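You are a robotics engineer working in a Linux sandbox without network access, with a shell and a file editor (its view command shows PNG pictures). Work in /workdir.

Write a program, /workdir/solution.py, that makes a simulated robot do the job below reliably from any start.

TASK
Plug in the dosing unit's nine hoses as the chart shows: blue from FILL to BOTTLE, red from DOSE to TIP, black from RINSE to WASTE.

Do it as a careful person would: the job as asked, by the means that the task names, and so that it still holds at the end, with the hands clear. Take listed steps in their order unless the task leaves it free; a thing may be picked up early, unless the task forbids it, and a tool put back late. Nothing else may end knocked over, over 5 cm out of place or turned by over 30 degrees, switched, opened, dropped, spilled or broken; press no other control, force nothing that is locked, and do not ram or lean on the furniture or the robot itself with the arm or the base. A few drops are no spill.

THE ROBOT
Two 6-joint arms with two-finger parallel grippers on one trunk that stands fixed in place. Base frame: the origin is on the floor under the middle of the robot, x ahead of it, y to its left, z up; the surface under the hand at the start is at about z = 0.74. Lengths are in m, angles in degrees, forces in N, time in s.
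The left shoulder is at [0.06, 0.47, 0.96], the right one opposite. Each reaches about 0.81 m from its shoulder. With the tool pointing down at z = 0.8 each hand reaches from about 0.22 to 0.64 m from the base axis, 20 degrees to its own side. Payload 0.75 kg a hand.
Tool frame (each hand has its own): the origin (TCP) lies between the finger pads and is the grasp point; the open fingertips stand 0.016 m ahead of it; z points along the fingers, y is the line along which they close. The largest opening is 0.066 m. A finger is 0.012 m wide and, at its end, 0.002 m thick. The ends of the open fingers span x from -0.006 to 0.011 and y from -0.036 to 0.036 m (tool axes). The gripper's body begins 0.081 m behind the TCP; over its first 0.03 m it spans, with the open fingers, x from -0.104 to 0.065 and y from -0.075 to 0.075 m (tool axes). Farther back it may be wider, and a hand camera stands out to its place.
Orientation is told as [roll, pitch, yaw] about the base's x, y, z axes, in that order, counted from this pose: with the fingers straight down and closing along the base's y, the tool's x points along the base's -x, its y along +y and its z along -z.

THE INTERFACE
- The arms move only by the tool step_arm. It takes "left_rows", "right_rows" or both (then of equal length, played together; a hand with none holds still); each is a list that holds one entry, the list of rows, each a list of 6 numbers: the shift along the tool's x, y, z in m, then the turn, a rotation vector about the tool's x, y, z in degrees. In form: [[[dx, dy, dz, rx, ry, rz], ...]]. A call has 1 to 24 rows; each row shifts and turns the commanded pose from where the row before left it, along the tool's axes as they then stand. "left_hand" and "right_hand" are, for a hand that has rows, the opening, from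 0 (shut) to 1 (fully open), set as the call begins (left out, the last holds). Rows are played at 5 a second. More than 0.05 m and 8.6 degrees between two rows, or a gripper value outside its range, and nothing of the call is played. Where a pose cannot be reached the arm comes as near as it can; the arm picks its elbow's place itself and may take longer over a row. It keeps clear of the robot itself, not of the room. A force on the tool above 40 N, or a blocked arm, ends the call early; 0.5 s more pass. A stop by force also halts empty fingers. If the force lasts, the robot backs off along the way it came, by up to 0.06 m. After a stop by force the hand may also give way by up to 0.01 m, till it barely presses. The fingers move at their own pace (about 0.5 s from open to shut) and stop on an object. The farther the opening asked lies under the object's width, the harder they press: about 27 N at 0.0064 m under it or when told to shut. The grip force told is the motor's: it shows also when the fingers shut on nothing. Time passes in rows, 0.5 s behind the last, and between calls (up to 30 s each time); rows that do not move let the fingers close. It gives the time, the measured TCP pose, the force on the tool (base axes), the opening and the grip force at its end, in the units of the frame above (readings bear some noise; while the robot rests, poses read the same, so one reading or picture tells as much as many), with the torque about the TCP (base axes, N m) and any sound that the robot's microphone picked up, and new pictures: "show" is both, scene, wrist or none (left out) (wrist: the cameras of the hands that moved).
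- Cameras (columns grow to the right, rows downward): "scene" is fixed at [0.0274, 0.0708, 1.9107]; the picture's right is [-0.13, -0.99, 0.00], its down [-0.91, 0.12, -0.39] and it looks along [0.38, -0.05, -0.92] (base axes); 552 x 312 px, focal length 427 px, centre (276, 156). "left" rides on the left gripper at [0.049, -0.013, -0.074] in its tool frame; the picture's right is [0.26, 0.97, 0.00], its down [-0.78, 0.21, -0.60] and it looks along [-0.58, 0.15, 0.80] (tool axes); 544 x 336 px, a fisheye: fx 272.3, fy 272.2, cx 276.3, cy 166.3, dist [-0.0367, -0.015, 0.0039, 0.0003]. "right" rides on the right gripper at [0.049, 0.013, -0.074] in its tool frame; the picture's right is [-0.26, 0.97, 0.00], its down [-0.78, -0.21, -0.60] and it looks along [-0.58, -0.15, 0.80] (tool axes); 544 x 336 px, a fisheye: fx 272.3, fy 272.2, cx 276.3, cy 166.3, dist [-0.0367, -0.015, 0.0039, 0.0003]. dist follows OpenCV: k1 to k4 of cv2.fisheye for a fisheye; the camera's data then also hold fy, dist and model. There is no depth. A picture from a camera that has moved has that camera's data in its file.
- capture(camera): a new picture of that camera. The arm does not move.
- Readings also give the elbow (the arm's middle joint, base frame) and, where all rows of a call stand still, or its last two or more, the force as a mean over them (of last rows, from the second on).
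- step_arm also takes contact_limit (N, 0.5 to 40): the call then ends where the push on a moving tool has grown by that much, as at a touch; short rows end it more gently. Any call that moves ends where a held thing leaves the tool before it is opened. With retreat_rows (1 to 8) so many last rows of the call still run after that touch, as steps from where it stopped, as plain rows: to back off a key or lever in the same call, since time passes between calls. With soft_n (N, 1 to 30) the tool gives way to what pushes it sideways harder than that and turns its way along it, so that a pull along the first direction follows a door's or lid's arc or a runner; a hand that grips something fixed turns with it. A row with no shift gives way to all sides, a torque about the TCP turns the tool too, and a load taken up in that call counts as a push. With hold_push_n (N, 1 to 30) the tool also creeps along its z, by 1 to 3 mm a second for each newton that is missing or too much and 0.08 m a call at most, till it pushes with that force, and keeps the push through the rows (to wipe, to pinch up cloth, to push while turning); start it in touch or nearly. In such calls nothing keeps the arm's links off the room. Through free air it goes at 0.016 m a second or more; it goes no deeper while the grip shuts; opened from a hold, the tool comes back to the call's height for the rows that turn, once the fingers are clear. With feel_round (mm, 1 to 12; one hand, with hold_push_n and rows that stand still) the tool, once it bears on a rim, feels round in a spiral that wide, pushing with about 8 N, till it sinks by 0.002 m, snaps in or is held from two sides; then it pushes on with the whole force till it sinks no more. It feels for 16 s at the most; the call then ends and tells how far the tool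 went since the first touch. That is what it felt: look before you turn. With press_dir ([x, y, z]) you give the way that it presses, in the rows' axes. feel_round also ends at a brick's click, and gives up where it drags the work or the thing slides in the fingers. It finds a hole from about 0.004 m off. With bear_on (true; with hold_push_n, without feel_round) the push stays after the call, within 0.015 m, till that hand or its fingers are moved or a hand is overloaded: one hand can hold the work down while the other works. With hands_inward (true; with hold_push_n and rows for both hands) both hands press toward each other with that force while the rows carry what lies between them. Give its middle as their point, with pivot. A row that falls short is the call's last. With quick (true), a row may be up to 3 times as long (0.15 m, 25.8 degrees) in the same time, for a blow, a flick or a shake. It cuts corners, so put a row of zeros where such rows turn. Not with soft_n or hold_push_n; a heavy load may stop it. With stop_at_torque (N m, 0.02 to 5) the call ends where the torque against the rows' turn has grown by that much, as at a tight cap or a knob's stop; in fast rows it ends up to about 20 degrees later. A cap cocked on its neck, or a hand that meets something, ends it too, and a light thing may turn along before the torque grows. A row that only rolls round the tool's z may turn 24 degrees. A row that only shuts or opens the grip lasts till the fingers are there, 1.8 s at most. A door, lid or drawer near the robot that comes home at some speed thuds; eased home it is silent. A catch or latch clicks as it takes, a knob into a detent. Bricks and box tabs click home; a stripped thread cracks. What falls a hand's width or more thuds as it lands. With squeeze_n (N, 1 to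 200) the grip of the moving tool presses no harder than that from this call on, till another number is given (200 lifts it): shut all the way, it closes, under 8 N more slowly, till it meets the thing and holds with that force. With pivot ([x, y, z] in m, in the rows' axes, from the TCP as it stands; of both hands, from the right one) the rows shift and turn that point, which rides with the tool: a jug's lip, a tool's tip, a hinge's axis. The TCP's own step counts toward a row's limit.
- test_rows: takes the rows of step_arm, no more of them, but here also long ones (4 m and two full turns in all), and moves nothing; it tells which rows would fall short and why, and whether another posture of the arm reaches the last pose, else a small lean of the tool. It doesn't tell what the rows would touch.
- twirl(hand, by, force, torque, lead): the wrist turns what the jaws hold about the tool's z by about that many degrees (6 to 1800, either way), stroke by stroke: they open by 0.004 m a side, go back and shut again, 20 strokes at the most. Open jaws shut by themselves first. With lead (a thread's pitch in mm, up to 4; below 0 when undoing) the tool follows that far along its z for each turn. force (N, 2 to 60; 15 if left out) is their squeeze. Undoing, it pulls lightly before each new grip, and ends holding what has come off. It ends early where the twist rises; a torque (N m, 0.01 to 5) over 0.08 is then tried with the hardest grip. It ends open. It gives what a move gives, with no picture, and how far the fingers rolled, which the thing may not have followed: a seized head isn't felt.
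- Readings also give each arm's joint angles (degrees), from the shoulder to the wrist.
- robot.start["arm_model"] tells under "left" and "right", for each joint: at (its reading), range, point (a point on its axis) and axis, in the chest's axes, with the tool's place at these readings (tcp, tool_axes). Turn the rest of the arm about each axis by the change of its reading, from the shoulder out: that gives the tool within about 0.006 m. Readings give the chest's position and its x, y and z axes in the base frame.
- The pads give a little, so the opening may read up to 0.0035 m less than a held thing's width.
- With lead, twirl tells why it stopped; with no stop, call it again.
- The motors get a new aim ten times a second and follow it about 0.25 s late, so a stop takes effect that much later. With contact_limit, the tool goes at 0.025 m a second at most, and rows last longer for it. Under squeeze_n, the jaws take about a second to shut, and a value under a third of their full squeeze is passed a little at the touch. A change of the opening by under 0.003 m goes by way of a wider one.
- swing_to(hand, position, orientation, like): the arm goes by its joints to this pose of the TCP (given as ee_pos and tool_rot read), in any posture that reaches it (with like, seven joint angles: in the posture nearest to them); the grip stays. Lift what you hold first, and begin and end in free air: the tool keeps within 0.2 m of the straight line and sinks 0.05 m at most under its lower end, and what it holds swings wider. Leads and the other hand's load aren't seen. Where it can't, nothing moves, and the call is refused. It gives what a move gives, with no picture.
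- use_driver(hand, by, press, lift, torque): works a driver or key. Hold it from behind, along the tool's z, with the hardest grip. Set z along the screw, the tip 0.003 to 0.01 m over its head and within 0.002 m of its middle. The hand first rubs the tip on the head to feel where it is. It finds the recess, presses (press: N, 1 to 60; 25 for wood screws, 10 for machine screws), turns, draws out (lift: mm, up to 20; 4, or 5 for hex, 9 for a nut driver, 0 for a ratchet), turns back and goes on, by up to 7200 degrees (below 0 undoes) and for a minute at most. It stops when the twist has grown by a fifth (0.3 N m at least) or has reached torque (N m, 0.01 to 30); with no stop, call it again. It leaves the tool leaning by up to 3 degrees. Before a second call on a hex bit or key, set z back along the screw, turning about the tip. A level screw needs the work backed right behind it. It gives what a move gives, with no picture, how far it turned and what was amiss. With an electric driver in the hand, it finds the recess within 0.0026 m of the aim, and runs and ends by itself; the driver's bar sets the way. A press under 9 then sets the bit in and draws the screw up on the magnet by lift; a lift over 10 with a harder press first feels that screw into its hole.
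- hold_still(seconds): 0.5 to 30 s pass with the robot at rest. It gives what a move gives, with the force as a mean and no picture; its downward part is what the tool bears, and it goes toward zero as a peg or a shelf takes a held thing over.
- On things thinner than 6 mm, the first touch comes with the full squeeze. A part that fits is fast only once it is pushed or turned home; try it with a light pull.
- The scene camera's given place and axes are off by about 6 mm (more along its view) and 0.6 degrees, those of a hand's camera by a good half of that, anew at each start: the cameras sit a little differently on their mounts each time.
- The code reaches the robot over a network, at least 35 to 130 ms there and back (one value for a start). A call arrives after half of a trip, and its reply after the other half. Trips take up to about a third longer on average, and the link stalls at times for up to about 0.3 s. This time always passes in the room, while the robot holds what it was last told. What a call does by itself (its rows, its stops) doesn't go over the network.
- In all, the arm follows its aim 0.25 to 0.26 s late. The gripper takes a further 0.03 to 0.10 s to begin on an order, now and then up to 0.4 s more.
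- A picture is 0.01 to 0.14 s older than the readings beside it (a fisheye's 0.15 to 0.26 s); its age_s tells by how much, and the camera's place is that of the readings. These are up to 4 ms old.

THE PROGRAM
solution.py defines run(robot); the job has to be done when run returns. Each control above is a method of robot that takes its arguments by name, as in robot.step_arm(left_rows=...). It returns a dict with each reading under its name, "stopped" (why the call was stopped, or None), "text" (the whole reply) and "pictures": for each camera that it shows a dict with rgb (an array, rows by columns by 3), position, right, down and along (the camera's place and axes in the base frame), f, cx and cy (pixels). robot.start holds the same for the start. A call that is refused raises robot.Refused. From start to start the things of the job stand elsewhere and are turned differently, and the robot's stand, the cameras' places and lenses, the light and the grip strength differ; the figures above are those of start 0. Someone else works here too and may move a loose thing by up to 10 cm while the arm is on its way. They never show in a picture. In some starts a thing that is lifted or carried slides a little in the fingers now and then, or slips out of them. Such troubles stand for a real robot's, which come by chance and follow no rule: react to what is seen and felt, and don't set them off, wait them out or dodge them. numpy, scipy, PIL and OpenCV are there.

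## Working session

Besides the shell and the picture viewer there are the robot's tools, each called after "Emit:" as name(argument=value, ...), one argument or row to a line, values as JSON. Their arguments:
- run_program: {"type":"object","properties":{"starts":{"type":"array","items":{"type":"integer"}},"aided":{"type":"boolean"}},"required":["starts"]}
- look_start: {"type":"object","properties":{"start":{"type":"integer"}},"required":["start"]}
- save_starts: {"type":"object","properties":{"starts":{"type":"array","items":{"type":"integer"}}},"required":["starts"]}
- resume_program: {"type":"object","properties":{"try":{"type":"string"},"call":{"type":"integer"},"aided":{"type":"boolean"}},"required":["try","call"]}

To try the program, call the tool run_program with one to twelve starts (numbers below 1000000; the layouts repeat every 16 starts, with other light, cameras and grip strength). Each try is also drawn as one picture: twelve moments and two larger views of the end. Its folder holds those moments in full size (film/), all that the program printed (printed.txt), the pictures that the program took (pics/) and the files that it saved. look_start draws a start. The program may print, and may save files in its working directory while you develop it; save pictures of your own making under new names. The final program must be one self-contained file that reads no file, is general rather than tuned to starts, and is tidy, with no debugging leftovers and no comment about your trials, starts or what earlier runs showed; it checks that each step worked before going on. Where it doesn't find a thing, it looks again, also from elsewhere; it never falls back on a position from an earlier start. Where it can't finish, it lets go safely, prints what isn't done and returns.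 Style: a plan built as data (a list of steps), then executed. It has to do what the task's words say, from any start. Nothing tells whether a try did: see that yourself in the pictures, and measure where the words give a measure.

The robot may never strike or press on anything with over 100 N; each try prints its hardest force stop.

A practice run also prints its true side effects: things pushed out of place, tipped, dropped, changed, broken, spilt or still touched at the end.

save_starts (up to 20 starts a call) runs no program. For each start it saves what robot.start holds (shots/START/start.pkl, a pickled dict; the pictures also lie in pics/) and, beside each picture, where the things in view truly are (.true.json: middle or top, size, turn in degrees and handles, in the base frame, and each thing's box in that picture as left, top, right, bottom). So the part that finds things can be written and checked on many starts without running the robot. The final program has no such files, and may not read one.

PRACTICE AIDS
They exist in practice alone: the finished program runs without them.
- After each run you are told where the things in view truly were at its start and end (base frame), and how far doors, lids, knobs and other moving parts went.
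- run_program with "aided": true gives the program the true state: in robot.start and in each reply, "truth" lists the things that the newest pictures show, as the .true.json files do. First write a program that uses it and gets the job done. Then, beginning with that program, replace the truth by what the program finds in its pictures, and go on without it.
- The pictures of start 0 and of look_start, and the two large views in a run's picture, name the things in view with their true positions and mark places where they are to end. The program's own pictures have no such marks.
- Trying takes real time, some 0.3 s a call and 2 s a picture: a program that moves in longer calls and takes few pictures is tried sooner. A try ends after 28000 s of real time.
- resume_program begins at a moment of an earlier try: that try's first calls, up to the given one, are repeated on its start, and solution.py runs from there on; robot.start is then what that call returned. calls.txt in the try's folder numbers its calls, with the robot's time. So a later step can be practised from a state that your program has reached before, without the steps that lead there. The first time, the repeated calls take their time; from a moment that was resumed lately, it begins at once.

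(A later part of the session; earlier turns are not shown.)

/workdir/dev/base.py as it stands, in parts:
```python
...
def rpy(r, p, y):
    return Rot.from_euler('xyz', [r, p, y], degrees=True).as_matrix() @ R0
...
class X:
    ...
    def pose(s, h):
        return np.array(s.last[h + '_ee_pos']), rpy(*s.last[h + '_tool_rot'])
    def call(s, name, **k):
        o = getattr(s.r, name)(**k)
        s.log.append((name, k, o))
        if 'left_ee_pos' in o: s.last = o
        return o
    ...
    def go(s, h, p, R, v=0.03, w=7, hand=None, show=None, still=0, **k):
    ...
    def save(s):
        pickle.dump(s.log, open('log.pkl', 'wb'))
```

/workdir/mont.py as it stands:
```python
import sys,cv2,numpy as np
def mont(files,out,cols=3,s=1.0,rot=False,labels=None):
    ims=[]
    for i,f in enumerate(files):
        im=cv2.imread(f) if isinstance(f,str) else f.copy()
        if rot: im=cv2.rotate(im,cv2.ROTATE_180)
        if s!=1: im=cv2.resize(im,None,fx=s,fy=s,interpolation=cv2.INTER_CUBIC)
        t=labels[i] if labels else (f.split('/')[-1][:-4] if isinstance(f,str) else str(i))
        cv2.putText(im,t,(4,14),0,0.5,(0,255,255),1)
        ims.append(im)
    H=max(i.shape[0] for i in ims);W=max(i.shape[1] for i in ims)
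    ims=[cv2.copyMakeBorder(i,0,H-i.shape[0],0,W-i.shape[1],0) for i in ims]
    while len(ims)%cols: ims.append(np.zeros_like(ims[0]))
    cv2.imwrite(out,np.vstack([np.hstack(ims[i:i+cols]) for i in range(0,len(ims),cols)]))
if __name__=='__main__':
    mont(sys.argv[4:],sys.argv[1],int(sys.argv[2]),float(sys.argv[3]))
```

View /workdir/v/a.png

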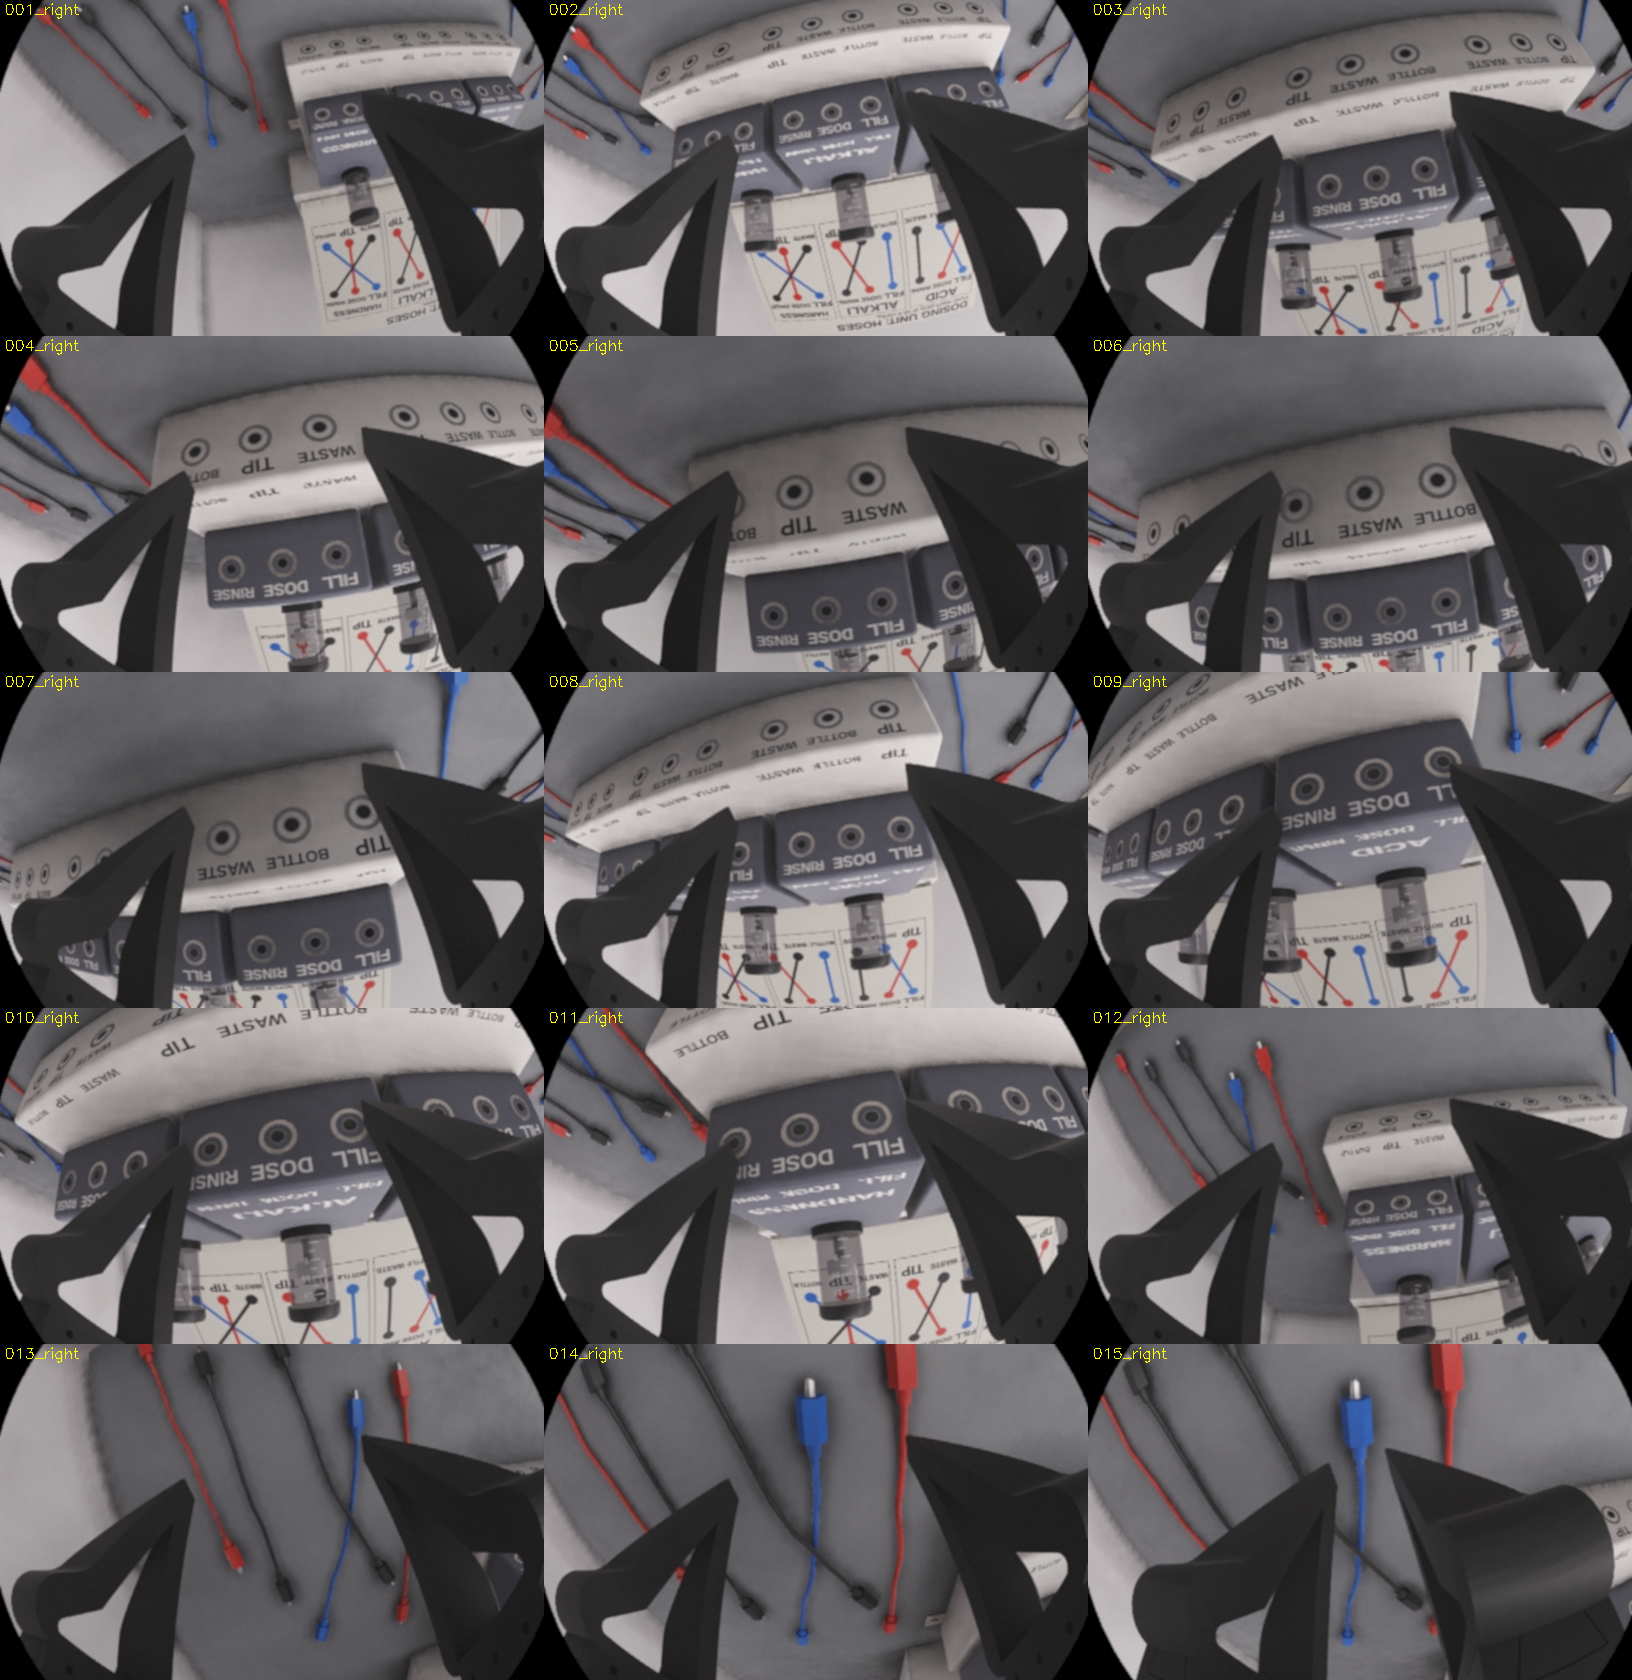

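```bash
cd /workdir; python3 -c "
import cv2,numpy as np
from mont import mont
p='runs/003_start0/pics/'
a=cv2.imread(p+'014_right.png')[0:150,200:400]
b=cv2.imread(p+'005_right.png')[90:240,200:400]
c=cv2.imread(p+'011_right.png')[50:200,180:380]
d=cv2.imread(p+'014_right.png')[180:330,180:380]
mont([a,b,c,d],'v/a.png',2,4)
mont([p+'000_right.png',p+'000_left.png',p+'016_right.png',p+'014_scene.png'],'v/b.png',2,1.5)
"
```

```text
(no output)
```

View /workdir/v/a.png

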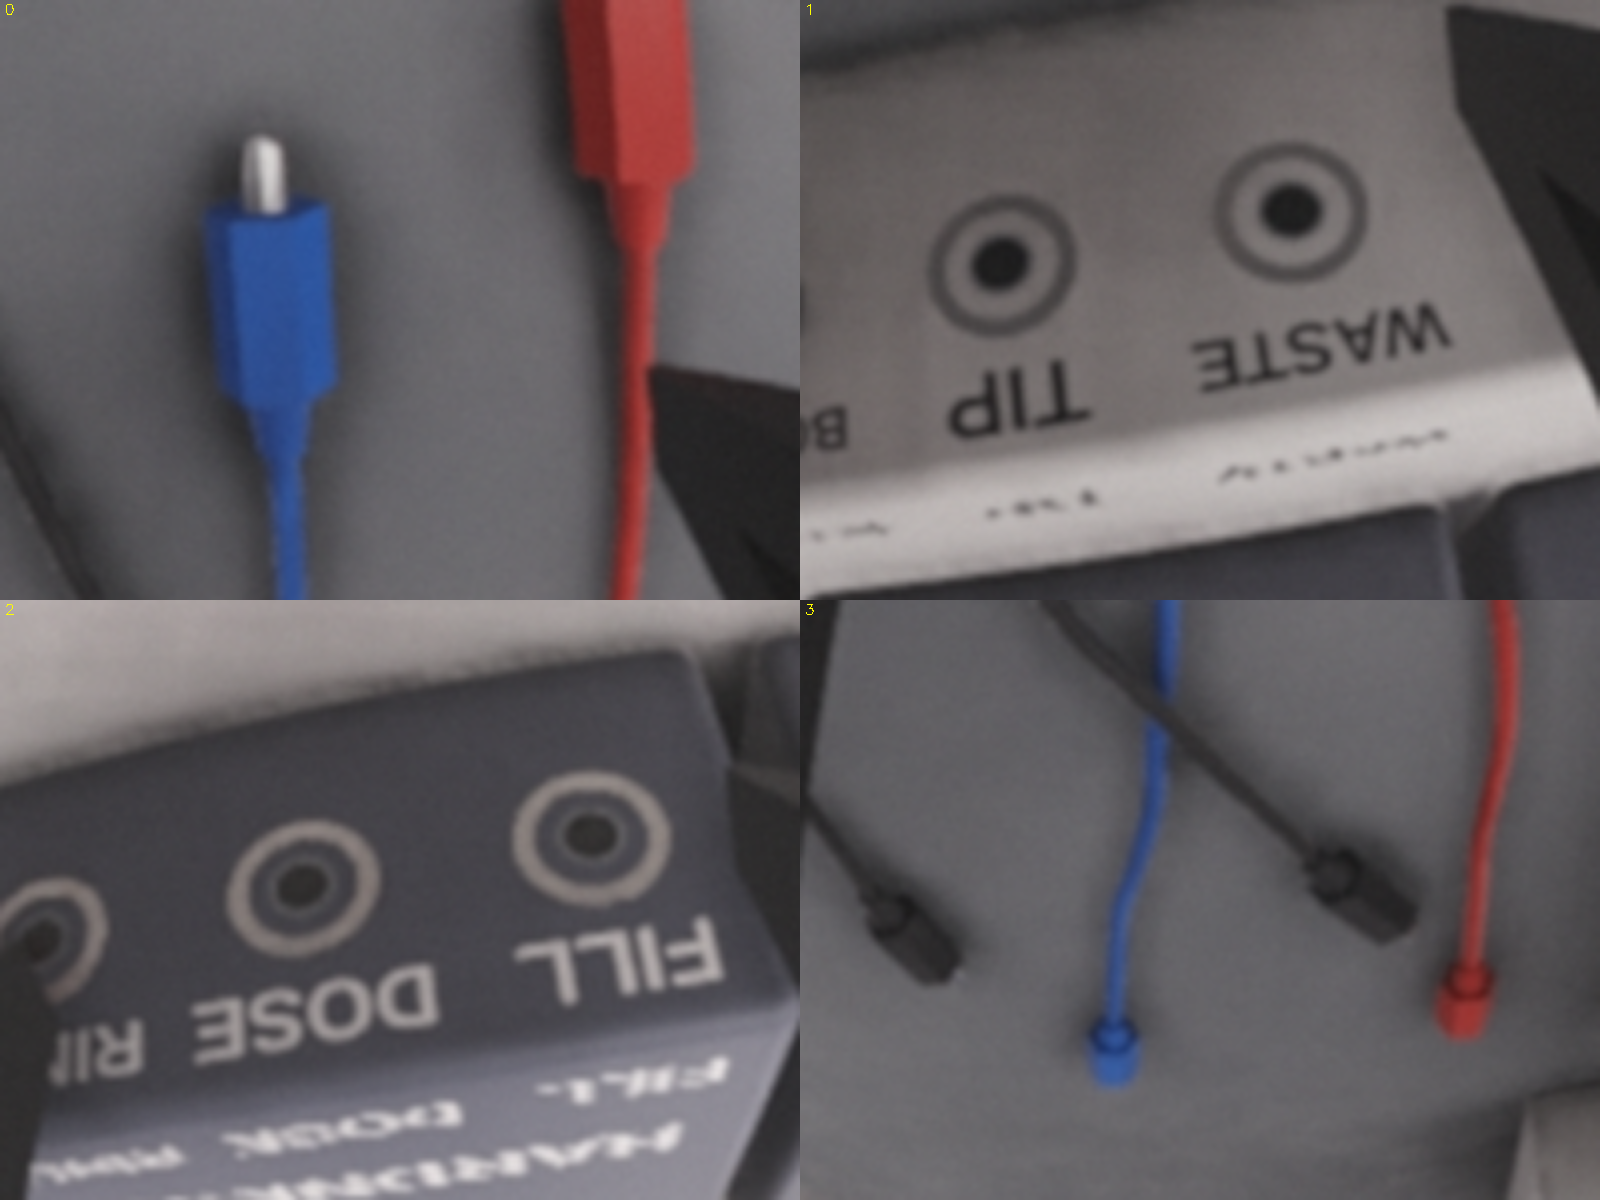

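View /workdir/v/b.png

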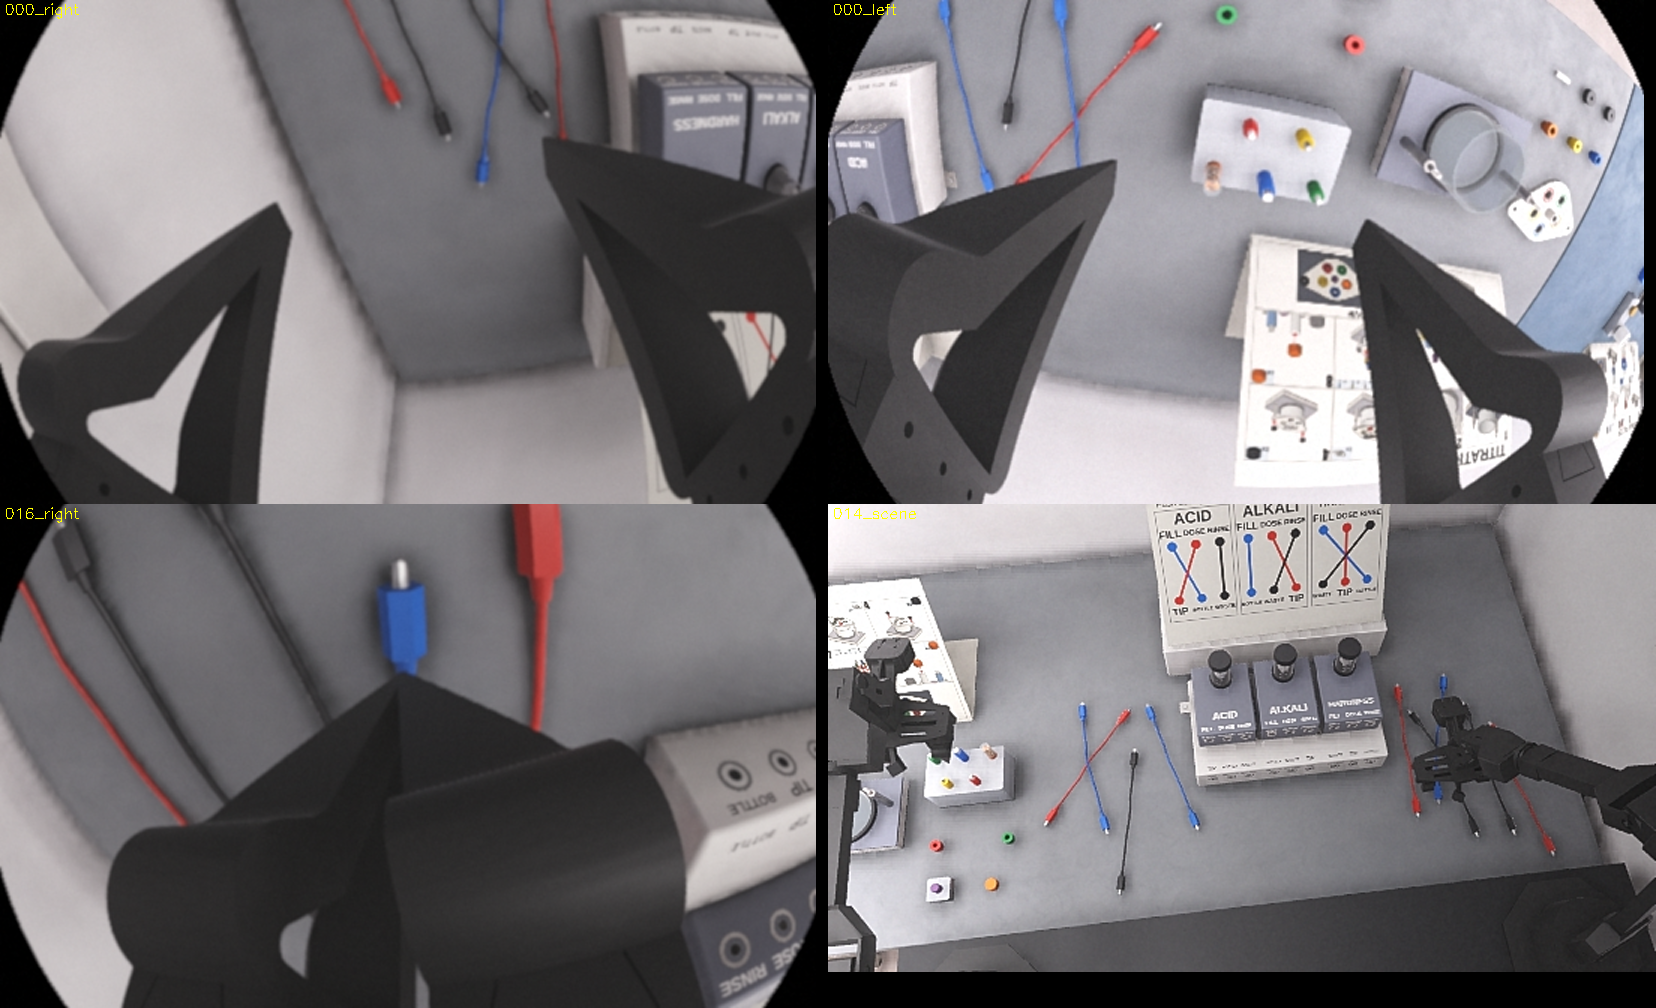

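```bash
cd /workdir; cat > dev/vis0.py <<'E'
import numpy as np, cv2, pickle
from scipy.spatial.transform import Rotation as Rot
from scipy.optimize import least_squares
class Cam:
    def __init__(s,pic,R=None,p=None):
        s.pic=pic; s.rgb=pic['rgb']
        s.R=np.array([pic['right'],pic['down'],pic['along']]).T if R is None else R
        u,_,vt=np.linalg.svd(s.R); s.R=u@vt
        s.p=np.array(pic['position']) if p is None else p
        s.f=np.array([pic['f'],pic.get('fy',pic['f'])]); s.c=np.array([pic['cx'],pic['cy']]); s.k=pic.get('dist')
    def proj(s,P):
        q=(np.asarray(P)-s.p)@s.R
        if s.k is None: return q[...,:2]/q[...,2:]*s.f+s.c
        r=np.hypot(q[...,0],q[...,1])+1e-12; t=np.arctan2(r,q[...,2]); t2=t*t;k=s.k
        d=t*(1+t2*(k[0]+t2*(k[1]+t2*(k[2]+t2*k[3]))))
        return q[...,:2]*(d/r)[...,None]*s.f+s.c
    def ray(s,uv):
        m=(np.asarray(uv,float)-s.c)/s.f
        if s.k is None: q=np.concatenate([m,np.ones_like(m[...,:1])],-1); q/=np.linalg.norm(q,axis=-1,keepdims=True)
        else:
            d=np.linalg.norm(m,axis=-1)+1e-12;t=d.copy();k=s.k
            for _ in range(8):
                t2=t*t; t=d/(1+t2*(k[0]+t2*(k[1]+t2*(k[2]+t2*k[3]))))
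            q=np.concatenate([m*(np.sin(t)/d)[...,None],np.cos(t)[...,None]],-1)
        return q@s.R.T
    def warp(s,P,img=None):
        uv=s.proj(P).astype(np.float32)
        return cv2.remap(s.rgb if img is None else img,uv[...,0],uv[...,1],cv2.INTER_LINEAR)
def grid(o,a,b,na,nb,step):
    i=(np.arange(na)-(na-1)/2)*step;j=(np.arange(nb)-(nb-1)/2)*step
    return np.asarray(o)+i[None,:,None]*np.asarray(a)+j[:,None,None]*np.asarray(b)
E
cat > t1.py <<'E'
import sys; sys.path.insert(0,'dev')
from vis0 import *
from mont import mont
L=pickle.load(open('runs/003_start0/log.pkl','rb'))
# hand-picked ring centres: picture -> {(row,idx):(u,v)}; idx 0..8 from the robot's left
off=lambda n:(((n-1)%3)*544,((n-1)//3)*336)
obs={3:{(0,8):(1173,123),(0,7):(1202,110),(0,6):(1235,97),(0,5):(1298,77),(0,4):(1350,64),(0,3):(1404,53),(0,2):(1478,44),(0,1):(1521,42),(0,0):(1556,42),(1,5):(1329,186),(1,4):(1376,177),(1,3):(1425,168)},
4:{(0,8):(195,452),(0,7):(255,439),(0,6):(319,427),(0,5):(404,417),(0,4):(452,413),(0,3):(490,412),(0,2):(528,413),(1,8):(231,569),(1,7):(282,563),(1,6):(336,555)},
5:{(0,7):(794,492),(0,6):(867,479),(0,3):(1048,449),(1,8):(773,615),(1,7):(826,610),(1,6):(882,602),(1,5):(955,585),(1,3):(1036,558)},
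6:{(0,8):(1154,533),(0,5):(1295,506),(0,4):(1364,493),(0,3):(1437,480),(1,6):(1270,620),(1,5):(1337,617),(1,4):(1391,611),(1,3):(1446,602),(1,0):(1590,559)},
7:{(0,2):(222,837),(0,1):(291,824),(0,0):(362,812),(0,5):(73,867),(0,6):(44,874),(1,3):(193,952),(1,2):(261,948),(1,1):(315,942),(1,0):(369,933)},
8:{(0,0):(883,709),(0,1):(828,717),(0,2):(773,730),(0,3):(707,749),(0,4):(670,763),(0,5):(640,776),(1,0):(900,828),(1,1):(851,836),(1,2):(801,844),(1,3):(741,853)},
9:{(1,0):(1442,762),(1,1):(1373,774),(1,2):(1307,789),(1,3):(1231,809),(1,4):(1192,821),(1,5):(1163,832),(0,3):(1197,683)},
10:{(1,3):(349,1124),(1,4):(277,1136),(1,5):(209,1149),(1,6):(135,1165),(1,7):(97,1175),(1,8):(68,1182),(1,1):(485,1109),(0,7):(65,1062),(0,8):(41,1078)},
2:{(0,8):(663,74),(0,7):(690,61),(0,6):(721,50),(0,5):(772,34),(0,4):(812,24),(0,3):(852,15),(0,2):(908,9),(0,1):(943,7),(0,0):(974,8),(1,5):(793,120),(1,4):(831,112),(1,3):(870,104),(1,6):(743,131),(1,0):(986,89)}}
O=[]
for n,d in obs.items():
    for k,(u,v) in d.items(): O.append((n,k,np.array([u-off(n)[0],v-off(n)[1]],float)))
ns=list(obs)
C={n:Cam(L[n][2]['pictures']['right']) for n in ns}
def pts(x):
    o=x[:3];yaw=x[3];pitch,mod,dx,dz,pu,dy=x[4:10]
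    R=Rot.from_euler('z',yaw).as_matrix()
    return {(r,i):o+R@np.array([dx*r,-(i//3-1)*mod-(i%3-1)*(pu if r else pitch)+dy*r,dz*r]) for r in (0,1) for i in range(9)}
def cams(x):
    return {n:Cam(C[n].pic,Rot.from_rotvec(x[10+6*j:13+6*j]).as_matrix()@C[n].R,C[n].p+x[13+6*j:16+6*j]) for j,n in enumerate(ns)}
def res(x):
    P=pts(x);c=cams(x)
    r=[c[n].proj(P[k])-uv for n,k,uv in O]
    e=x[10:].reshape(-1,6)
    return np.r_[np.ravel(r)/0.5,e[:,:3].ravel()/0.06,e[:,3:].ravel()/0.006]
x=np.r_[0.425,-0.08,0.765,0,0.03,0.11,0.06,0.07,0.03,0,np.zeros(6*len(ns))]
s=least_squares(res,x,loss='soft_l1');x=s.x
print(np.round(x[:10],4),np.std(res(x)[:2*len(O)])*.5)
for n,e in zip(ns,x[10:].reshape(-1,6)): print(n,np.round(np.degrees(e[:3]),2),np.round(e[3:]*1000,1))
P=pts(x);c=cams(x)
ims=[]
R=Rot.from_euler('z',x[3]).as_matrix()
for n,k in [(5,(0,7)),(6,(0,4)),(7,(0,1)),(9,(1,1)),(10,(1,4)),(4,(1,7))]:
    ims.append(c[n].warp(grid(P[k],-R[:,1],[0,0,-1],550,400,0.0002))[...,::-1])
mont(ims,'v/a.png',3)
pickle.dump((x,c,P),open('v/ba.pkl','wb'))
E
python3 t1.py
```

```text
[ 0.4238 -0.086   0.7742 -0.0251  0.0341  0.1165  0.0569  0.0544  0.0342
 -0.    ] 0.4927951166945564
3 [-0.42 -0.89  0.87] [-0.2  0.6  0.4]
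4 [-0.33  0.37  1.57] [-2.3 -0.2  0.6]
5 [-0.24  0.57  1.73] [-4.4  0.4 -0.1]
6 [-0.36 -0.25  1.19] [-2.4  1.3 -0.2]
7 [-0.2  -0.91  0.62] [-0.3  0.6  0.7]
8 [-0.32 -1.37 -0.  ] [ 2.4 -0.   0.6]
9 [-0.59 -2.12 -0.02] [ 1.4 -2.3 -2.8]
10 [-0.76 -0.7   0.52] [ 1.8 -0.5 -1.7]
2 [-0.3  -0.85  0.49] [3.5 0.1 2.3]
```

View /workdir/v/a.png

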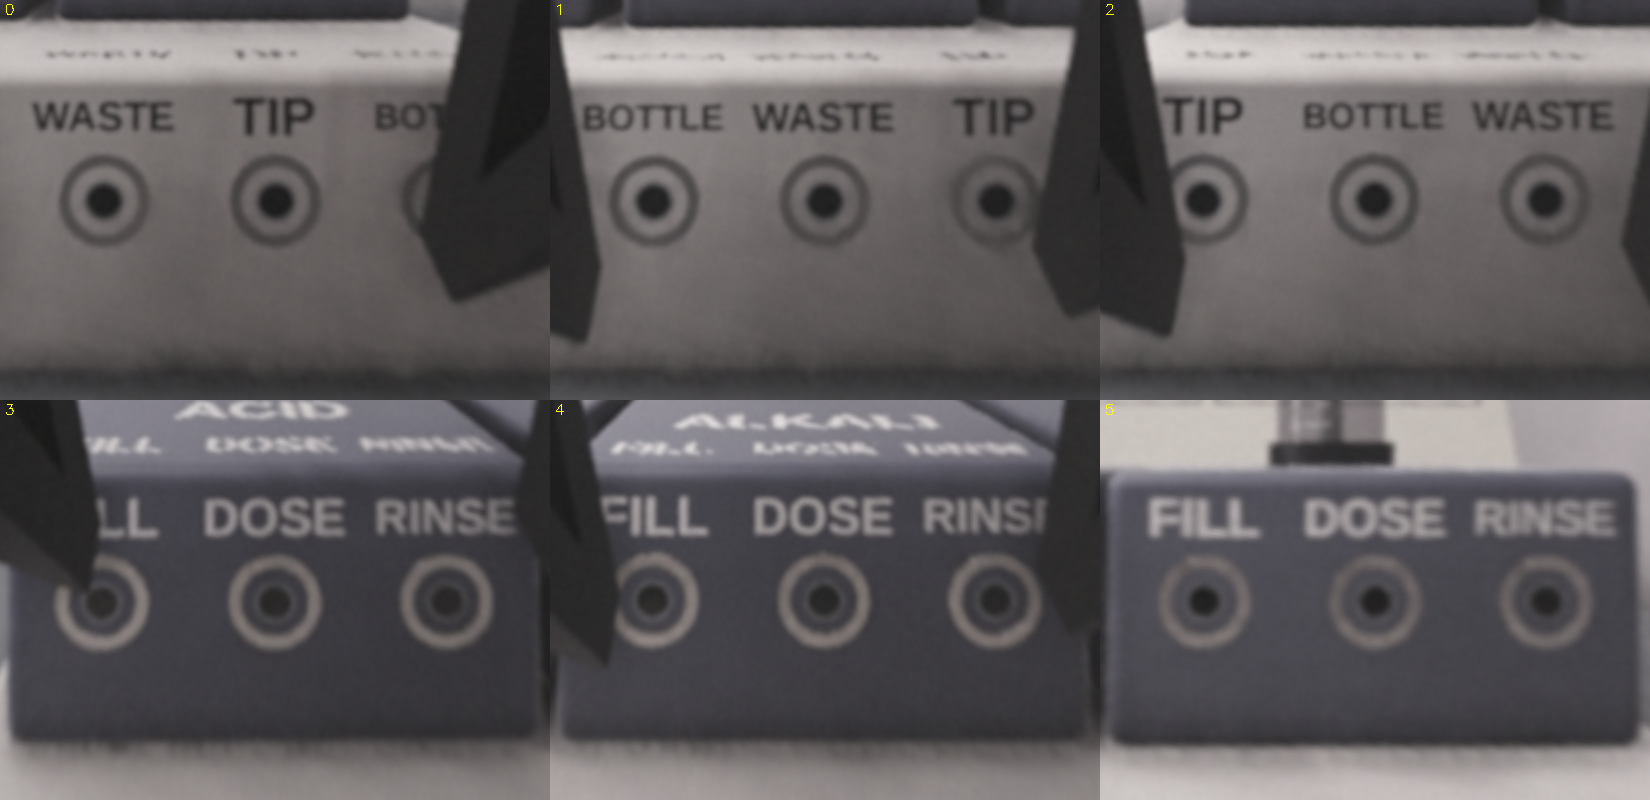

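```bash
cd /workdir; cat > t2.py <<'E'
import sys; sys.path.insert(0,'dev')
from vis0 import *
from base import rpy
from mont import mont
L=pickle.load(open('runs/003_start0/log.pkl','rb'))
ims=[]
def toolcam(o,h):
    c=Cam(o['pictures'][h]);R=rpy(*o[h+'_tool_rot']);p=np.array(o[h+'_ee_pos'])
    return Cam(c.pic,R.T@c.R,R.T@(c.p-p))
for n,h,y in [(0,'right',-0.033),(0,'right',0.033),(15,'right',-0.01),(15,'right',0.01),(0,'left',-0.033),(0,'left',0.033)]:
    c=toolcam(L[n][2],h); print(c.p,c.R.T)
    im=c.warp(grid([0,y,-0.02],[1,0,0],[0,0,1],400,500,0.0002))[...,::-1]
    im=(255*(im/255.)**.5).astype(np.uint8).copy()
    for k in range(-4,6):
        cv2.line(im,(200+50*k,0),(200+50*k,500),(0,255,0) if k==0 else (0,90,0),1)
        cv2.line(im,(0,350+50*(k-2)),(400,350+50*(k-2)),(0,255,0) if k==2 else (0,90,0),1)
    ims.append(im)
mont(ims,'v/a.png',3)
E
python3 t2.py
cat dev/base.py > solution.py; cat >> solution.py <<'E'
def run(robot):
    x = X(robot); h='right'
    T=[t for t in robot.start['truth'] if t['name']=='blue hose plug' and t['centre'][1]<0 and t['centre'][0]>.5][0]
    c=np.array(T['centre']); yaw=-16
    R=rpy(0,-30,yaw)
    g=c-0.011*R[:,2]+[0,0,0.001]
    t0=time.time()
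    x.go(h,g+[0,0,.08],R,hand=0.5,show='wrist',still=2)
    x.go(h,g+[0,0,.02],R,show='wrist',still=2)
    x.go(h,g+[0,0,-.012],R,v=0.004,show='wrist',contact_limit=4)
    x.cmd[h]=(x.cmd[h][0],R)
    o=x.call('step_arm',right_rows=[[[0.]*6]*5],right_hand=0.0,show='wrist'); print(o['text'])
    x.cmd[h]=x.pose(h)
    for dz in (.03,.08,.14,.2,.27):
        o=x.go(h,g+[-dz*.6,dz*.3,dz],R,show='both',still=3)
        print([t for t in o['truth'] if t['name'].startswith('blue') and t['centre'][1]<0],time.time()-t0)
    x.go('left',[.33,.1,.95],rpy(0,-50,-80),show='both',still=2)
    x.save()
E
```

```text
[ 0.04796442  0.01312871 -0.07373291] [[-2.55914843e-01  9.66699024e-01  7.68346818e-04]
 [-7.74479991e-01 -2.04552790e-01 -5.98614149e-01]
 [-5.78522546e-01 -1.53789315e-01  8.01037147e-01]]
[ 0.04796442  0.01312871 -0.07373291] [[-2.55914843e-01  9.66699024e-01  7.68346818e-04]
 [-7.74479991e-01 -2.04552790e-01 -5.98614149e-01]
 [-5.78522546e-01 -1.53789315e-01  8.01037147e-01]]
[ 0.0484975   0.01298479 -0.0738071 ] [[-2.56639625e-01  9.66507037e-01  5.00692416e-04]
 [-7.75051219e-01 -2.05492207e-01 -5.97552141e-01]
 [-5.77435460e-01 -1.53743619e-01  8.01829900e-01]]
[ 0.0484975   0.01298479 -0.0738071 ] [[-2.56639625e-01  9.66507037e-01  5.00692416e-04]
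 [-7.75051219e-01 -2.05492207e-01 -5.97552141e-01]
 [-5.77435460e-01 -1.53743619e-01  8.01829900e-01]]
[ 0.0478426  -0.01267023 -0.07436149] [[ 0.25670756  0.96648846  0.00113393]
 [-0.7751515   0.20658732 -0.59704424]
 [-0.57727063  0.1523868   0.80220751]]
[ 0.0478426  -0.01267023 -0.07436149] [[ 0.25670756  0.96648846  0.00113393]
 [-0.7751515   0.20658732 -0.59704424]
 [-0.57727063  0.1523868   0.80220751]]
```

View /workdir/v/a.png

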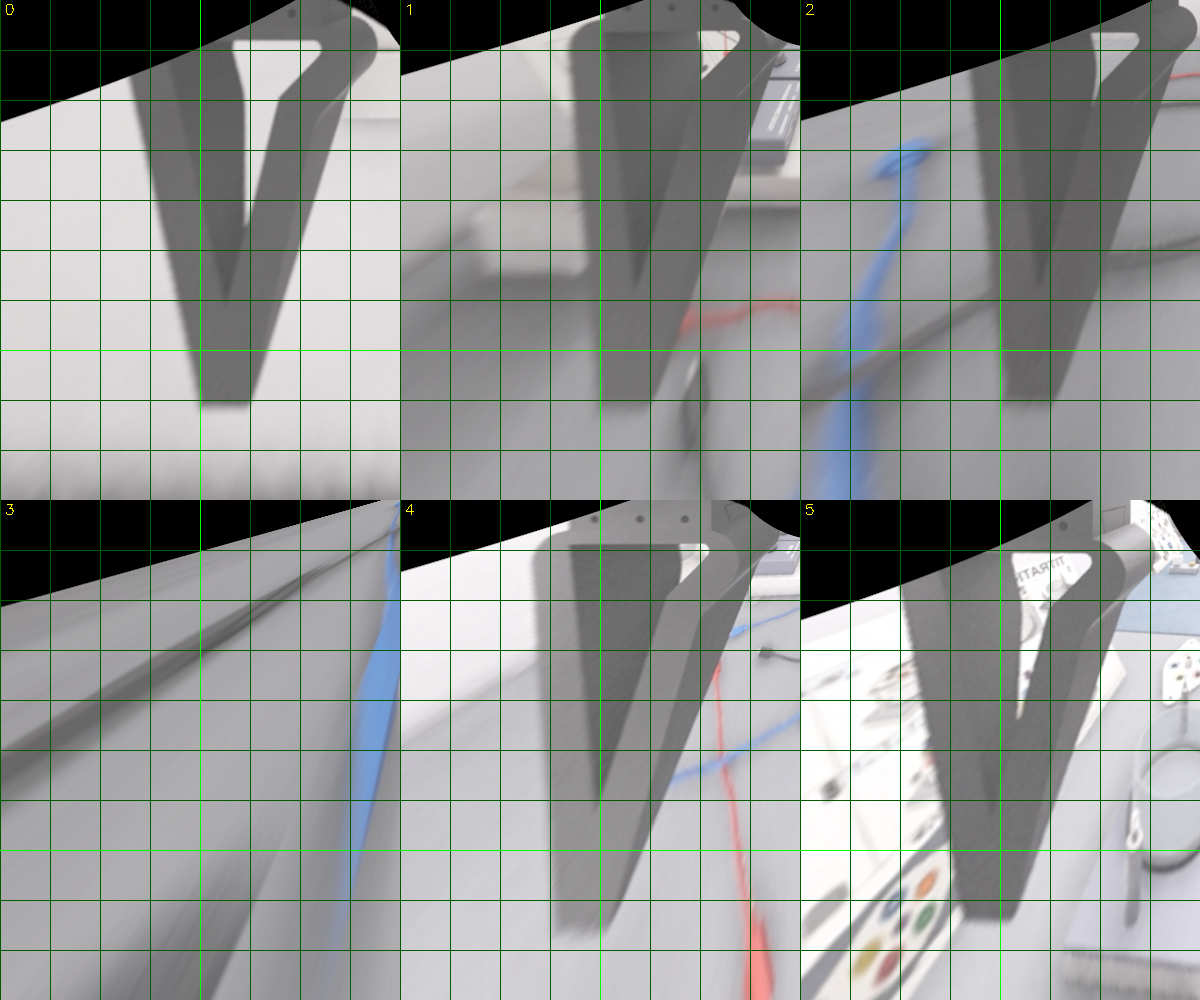

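Emit:
run_program(
  starts=[0],
  aided=true,
)

```text
start 0: the program ran to its end; ended at 22 s after 10 calls; force stops 0; side effects: dr blue hose1 b is still touched; picture: runs/004_start0/film.png
truly, at the start (base frame, m): blue hose middle [0.473, 0.152, 0.743]; blue hose plug middle [0.358, 0.118, 0.746], turned -178.0 degrees; blue hose plug middle [0.589, 0.186, 0.746], turned -144.0 degrees; blue hose middle [0.474, -0.379, 0.743]; blue hose plug middle [0.358, -0.349, 0.746], turned 132.0 degrees; blue hose plug middle [0.589, -0.415, 0.746], turned 164.0 degrees; blue hose middle [0.488, 0.309, 0.744]; blue hose plug middle [0.37, 0.285, 0.746], turned -137.0 degrees; blue hose plug middle [0.607, 0.322, 0.746], turned 175.0 degrees; red hose middle [0.355, -0.51, 0.743]; red hose plug middle [0.236, -0.531, 0.746], turned -177.0 degrees; red hose plug middle [0.473, -0.49, 0.746], turned -159.0 degrees; red hose middle [0.493, 0.313, 0.743]; red hose plug middle [0.396, 0.384, 0.746], turned 147.0 degrees; red hose plug middle [0.588, 0.239, 0.746], turned 163.0 degrees; red hose middle [0.457, -0.31, 0.743]
truly, at the end (base frame, m): blue hose middle [0.473, 0.152, 0.743]; blue hose plug middle [0.358, 0.118, 0.746], turned -178.0 degrees; blue hose plug middle [0.589, 0.186, 0.746], turned -144.0 degrees; blue hose middle [0.358, -0.31, 0.935]; blue hose plug middle [0.327, -0.299, 0.821], turned 162.0 degrees; blue hose plug middle [0.429, -0.33, 1.013], turned -76.0 degrees; blue hose middle [0.488, 0.309, 0.744]; blue hose plug middle [0.37, 0.285, 0.746], turned -137.0 degrees; blue hose plug middle [0.607, 0.322, 0.746], turned 175.0 degrees; red hose middle [0.355, -0.51, 0.743]; red hose plug middle [0.236, -0.531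, 0.746], turned -177.0 degrees; red hose plug middle [0.473, -0.49, 0.746], turned -159.0 degrees; red hose middle [0.493, 0.313, 0.743]; red hose plug middle [0.588, 0.239, 0.746], turned 163.0 degrees; red hose middle [0.457, -0.31, 0.743]; red hose plug middle [0.337, -0.303, 0.746], turned 170.0 degrees
: [0.437, -0.362, 0.774], 'corners': [[0.523, -0.378, 0.82], [0.523, -0.378, 0.82], [0.348, -0.347, 0.746], [0.348, -0.347, 0.746]], 'top_z': 0.82}, {'name': 'blue hose plug', 'centre': [0.328, -0.343, 0.746], 'size': [0.012, 0.014, 0.042], 'yaw': 7.0, 'tilt': 90, 'foot_top_z': [0.74, 0.752]}, {'name': 'blue hose plug', 'centre': [0.542, -0.383, 0.82], 'size': [0.012, 0.014, 0.042], 'yaw': -93.0, 'tilt': 90, 'foot_top_z': [0.813, 0.826]}] 21.957879066467285
7 right t 14.3 cmd [ 0.4997 -0.3715  0.8965] [ -0. -30. -16.] err [ 1.  -0.  -4.8] [-0.3, -29.4, -15.7] F [8.3, 2.9, -3.3] gap 0.013 [20.0, 12.8, 0.0, 112.6, -31.2, 34.3, 58.7]
[{'name': 'blue hose', 'centre': [0.416, -0.353, 0.818], 'corners': [[0.488, -0.36, 0.882], [0.488, -0.36, 0.882], [0.344, -0.346, 0.756], [0.344, -0.346, 0.756]], 'top_z': 0.882}, {'name': 'blue hose plug', 'centre': [0.326, -0.342, 0.75], 'size': [0.012, 0.014, 0.042], 'yaw': 168.0, 'tilt': 72, 'foot_top_z': [0.737, 0.762]}, {'name': 'blue hose plug', 'centre': [0.507, -0.365, 0.882], 'size': [0.012, 0.014, 0.042], 'yaw': -83.0, 'tilt': 91, 'foot_top_z': [0.875, 0.889]}] 27.54967212677002
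8 right t 16.1 cmd [ 0.4637 -0.3535  0.9565] [ -0. -30. -16.] err [ 0.6 -0.  -4.6] [-0.5, -29.5, -15.7] F [6.4, 2.3, -2.6] gap 0.013 [25.0, 2.5, 0.0, 113.4, -27.7, 44.7, 57.4]
[{'name': 'blue hose', 'centre': [0.393, -0.34, 0.87], 'corners': [[0.354, -0.348, 0.779], [0.452, -0.344, 0.943], [0.452, -0.344, 0.943], [0.354, -0.348, 0.779]], 'top_z': 0.943}, {'name': 'blue hose plug', 'centre': [0.472, -0.349, 0.943], 'size': [0.012, 0.014, 0.042], 'yaw': -77.0, 'tilt': 91, 'foot_top_z': [0.936, 0.95]}] 33.81234574317932
9 right t 18.0 cmd [ 0.4217 -0.3325  1.0265] [ -0. -30. -16.] err [-1.3 -0.3 -7.1] [-1.3, -29.2, -15.0] F [0.4, -0.2, -5.0] gap 0.013 [31.9, -6.8, 0.0, 110.5, -25.7, 59.1, 57.3]
[{'name': 'blue hose', 'centre': [0.376, -0.323, 0.929], 'corners': [[0.409, -0.325, 1.011], [0.409, -0.325, 1.011], [0.367, -0.318, 0.945], [0.368, -0.322, 0.912]], 'top_z': 1.011}, {'name': 'blue hose plug', 'centre': [0.38, -0.332, 0.812], 'size': [0.012, 0.014, 0.042], 'yaw': 169.0, 'tilt': 13, 'foot_top_z': [0.789, 0.834]}, {'name': 'blue hose plug', 'centre': [0.428, -0.33, 1.012], 'size': [0.012, 0.014, 0.042], 'yaw': -79.0, 'tilt': 91, 'foot_top_z': [1.005, 1.019]}] 38.803072690963745
10 left t 21.8 cmd [0.33 0.1  0.95] [ -0. -50. -80.] err [-0.1  2.6 -1.4] [0.8, -49.5, -80.4] F [-1.5, 2.3, 1.8] gap 0.066 [42.0, 4.5, 0.0, 121.5, 69.5, 29.4, -93.9]
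```

```bash
cd /workdir; grep -v "^\[{" runs/004_start0/printed.txt | cut -c1-250; ls runs/004_start0/pics/*png; python3 mont.py v/a.png 3 1 runs/004_start0/pics/0{01,02,03,04,05,06,07,08,09}_right.png runs/004_start0/pics/010_left.png runs/004_start0/pics/0{07,10}_scene.png
```

```text
1 right t 3.2 cmd [ 0.5837 -0.4135  0.8365] [ -0. -30. -16.] err [-2.1 -3.2 -0.1] [-0.4, -29.3, -16.0] F [-7.6, -2.0, 3.4] gap 0.0329 [10.8, 29.1, 0.0, 98.5, -28.0, 29.0, 48.7]
2 right t 4.7 cmd [ 0.5837 -0.4135  0.7765] [ -0. -30. -16.] err [ 4.  -2.4  5.6] [0.1, -30.4, -16.4] F [1.2, 0.0, 3.6] gap 0.0329 [10.8, 36.4, 0.0, 98.5, -37.9, 22.0, 59.8]
STOP stopped in row 9 (right hand): the force on the tool changed by as much as was asked; the commanded pose now lies on the row's line, as far along as the tool got
3 right t 7.1 cmd [ 0.5837 -0.4135  0.7445] [ -0. -30. -16.] err [ 2.1 -1.6 12.5] [0.0, -30.2, -16.5] F [1.0, 0.4, 1.5] gap 0.0329 [11.0, 39.6, 0.0, 98.5, -43.3, 19.7, 65.7]
time: 8.9
left_ee_pos: [0.3961, 0.4695, 1.0911]
left_tool_rot: [0.1, 0.9, 0.0]
left_ft_force: [0.2, -0.2, 0.4]
left_mean force: [0.62, -0.11, 0.61]
left_ft_torque: [0.07, 0.05, 0.01]
left_finger_gap: 0.066
left_finger_force: 0.0
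left_joint angles: [0.1, -3.6, 0.0, 88.4, -0.1, 96.2, 0.1]
left_elbow: [0.101, 0.4699, 1.2631]
right_ee_pos: [0.5856, -0.4142, 0.7573]
right_tool_rot: [-0.1, -30.2, -16.2]
right_ft_force: [4.7, 1.4, 0.4]
right_mean force: [3.78, 0.61, 0.09]
right_ft_torque: [0.11, -0.06, -0.02]
right_finger_gap: 0.013
right_finger_force: 27.1
right_joint angles: [11.1, 39.6, 0.0, 98.5, -43.5, 19.7, 65.7]
right_elbow: [0.293, -0.4239, 1.1529]
right joints allow a turn about the tool's z of: [110.0, -240.0]
chest position: [0.0001, 0.0001, 0.96]
chest axes: [[1.0, 0.0, 0.0], [0.0, 1.0, 0.0], [0.0, 0.0, 1.0]]
5 right t 10.6 cmd [ 0.5657 -0.4045  0.7865] [ -0. -30. -16.] err [-1.6 -1.2 -8.7] [-0.4, -29.1, -15.6] F [8.8, 2.0, -6.4] gap 0.013 [12.6, 34.4, 0.0, 103.1, -40.4, 21.3, 63.6]
6 right t 12.4 cmd [ 0.5357 -0.3895  0.8365] [ -0. -30. -16.] err [ 0.6 -1.3 -6.6] [-0.3, -29.3, -15.8] F [7.6, 2.0, -5.4] gap 0.013 [15.6, 24.3, 0.0, 108.7, -36.1, 26.1, 61.2]
7 right t 14.3 cmd [ 0.4997 -0.3715  0.8965] [ -0. -30. -16.] err [ 1.  -0.  -4.8] [-0.3, -29.4, -15.7] F [8.3, 2.9, -3.3] gap 0.013 [20.0, 12.8, 0.0, 112.6, -31.2, 34.3, 58.7]
8 right t 16.1 cmd [ 0.4637 -0.3535  0.9565] [ -0. -30. -16.] err [ 0.6 -0.  -4.6] [-0.5, -29.5, -15.7] F [6.4, 2.3, -2.6] gap 0.013 [25.0, 2.5, 0.0, 113.4, -27.7, 44.7, 57.4]
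9 right t 18.0 cmd [ 0.4217 -0.3325  1.0265] [ -0. -30. -16.] err [-1.3 -0.3 -7.1] [-1.3, -29.2, -15.0] F [0.4, -0.2, -5.0] gap 0.013 [31.9, -6.8, 0.0, 110.5, -25.7, 59.1, 57.3]
10 left t 21.8 cmd [0.33 0.1  0.95] [ -0. -50. -80.] err [-0.1  2.6 -1.4] [0.8, -49.5, -80.4] F [-1.5, 2.3, 1.8] gap 0.066 [42.0, 4.5, 0.0, 121.5, 69.5, 29.4, -93.9]
runs/004_start0/pics/000_left.png
runs/004_start0/pics/000_right.png
runs/004_start0/pics/000_scene.png
runs/004_start0/pics/001_right.png
runs/004_start0/pics/002_right.png
runs/004_start0/pics/003_right.png
runs/004_start0/pics/005_right.png
runs/004_start0/pics/006_right.png
runs/004_start0/pics/006_scene.png
runs/004_start0/pics/007_right.png
runs/004_start0/pics/007_scene.png
runs/004_start0/pics/008_right.png
runs/004_start0/pics/008_scene.png
runs/004_start0/pics/009_right.png
runs/004_start0/pics/009_scene.png
runs/004_start0/pics/010_right.png
runs/004_start0/pics/010_scene.png
runs/004_start0/pics/011_left.png
runs/004_start0/pics/011_scene.png[ WARN:0@0.078] global loadsave.cpp:275 findDecoder imread_('runs/004_start0/pics/004_right.png'): can't open/read file: check file path/integrity
[ WARN:0@0.153] global loadsave.cpp:275 findDecoder imread_('runs/004_start0/pics/010_left.png'): can't open/read file: check file path/integrity
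Traceback (most recent call last):
  File "/workdir/mont.py", line 16, in <module>
    mont(sys.argv[4:],sys.argv[1],int(sys.argv[2]),float(sys.argv[3]))
    ~~~~^^^^^^^^^^^^^^^^^^^^^^^^^^^^^^^^^^^^^^^^^^^^^^^^^^^^^^^^^^^^^^
  File "/workdir/mont.py", line 11, in mont
    H=max(i.shape[0] for i in ims);W=max(i.shape[1] for i in ims)
  File "/workdir/mont.py", line 11, in <genexpr>
    H=max(i.shape[0] for i in ims);W=max(i.shape[1] for i in ims)
          ^^^^^^^
AttributeError: 'NoneType' object has no attribute 'shape'
```

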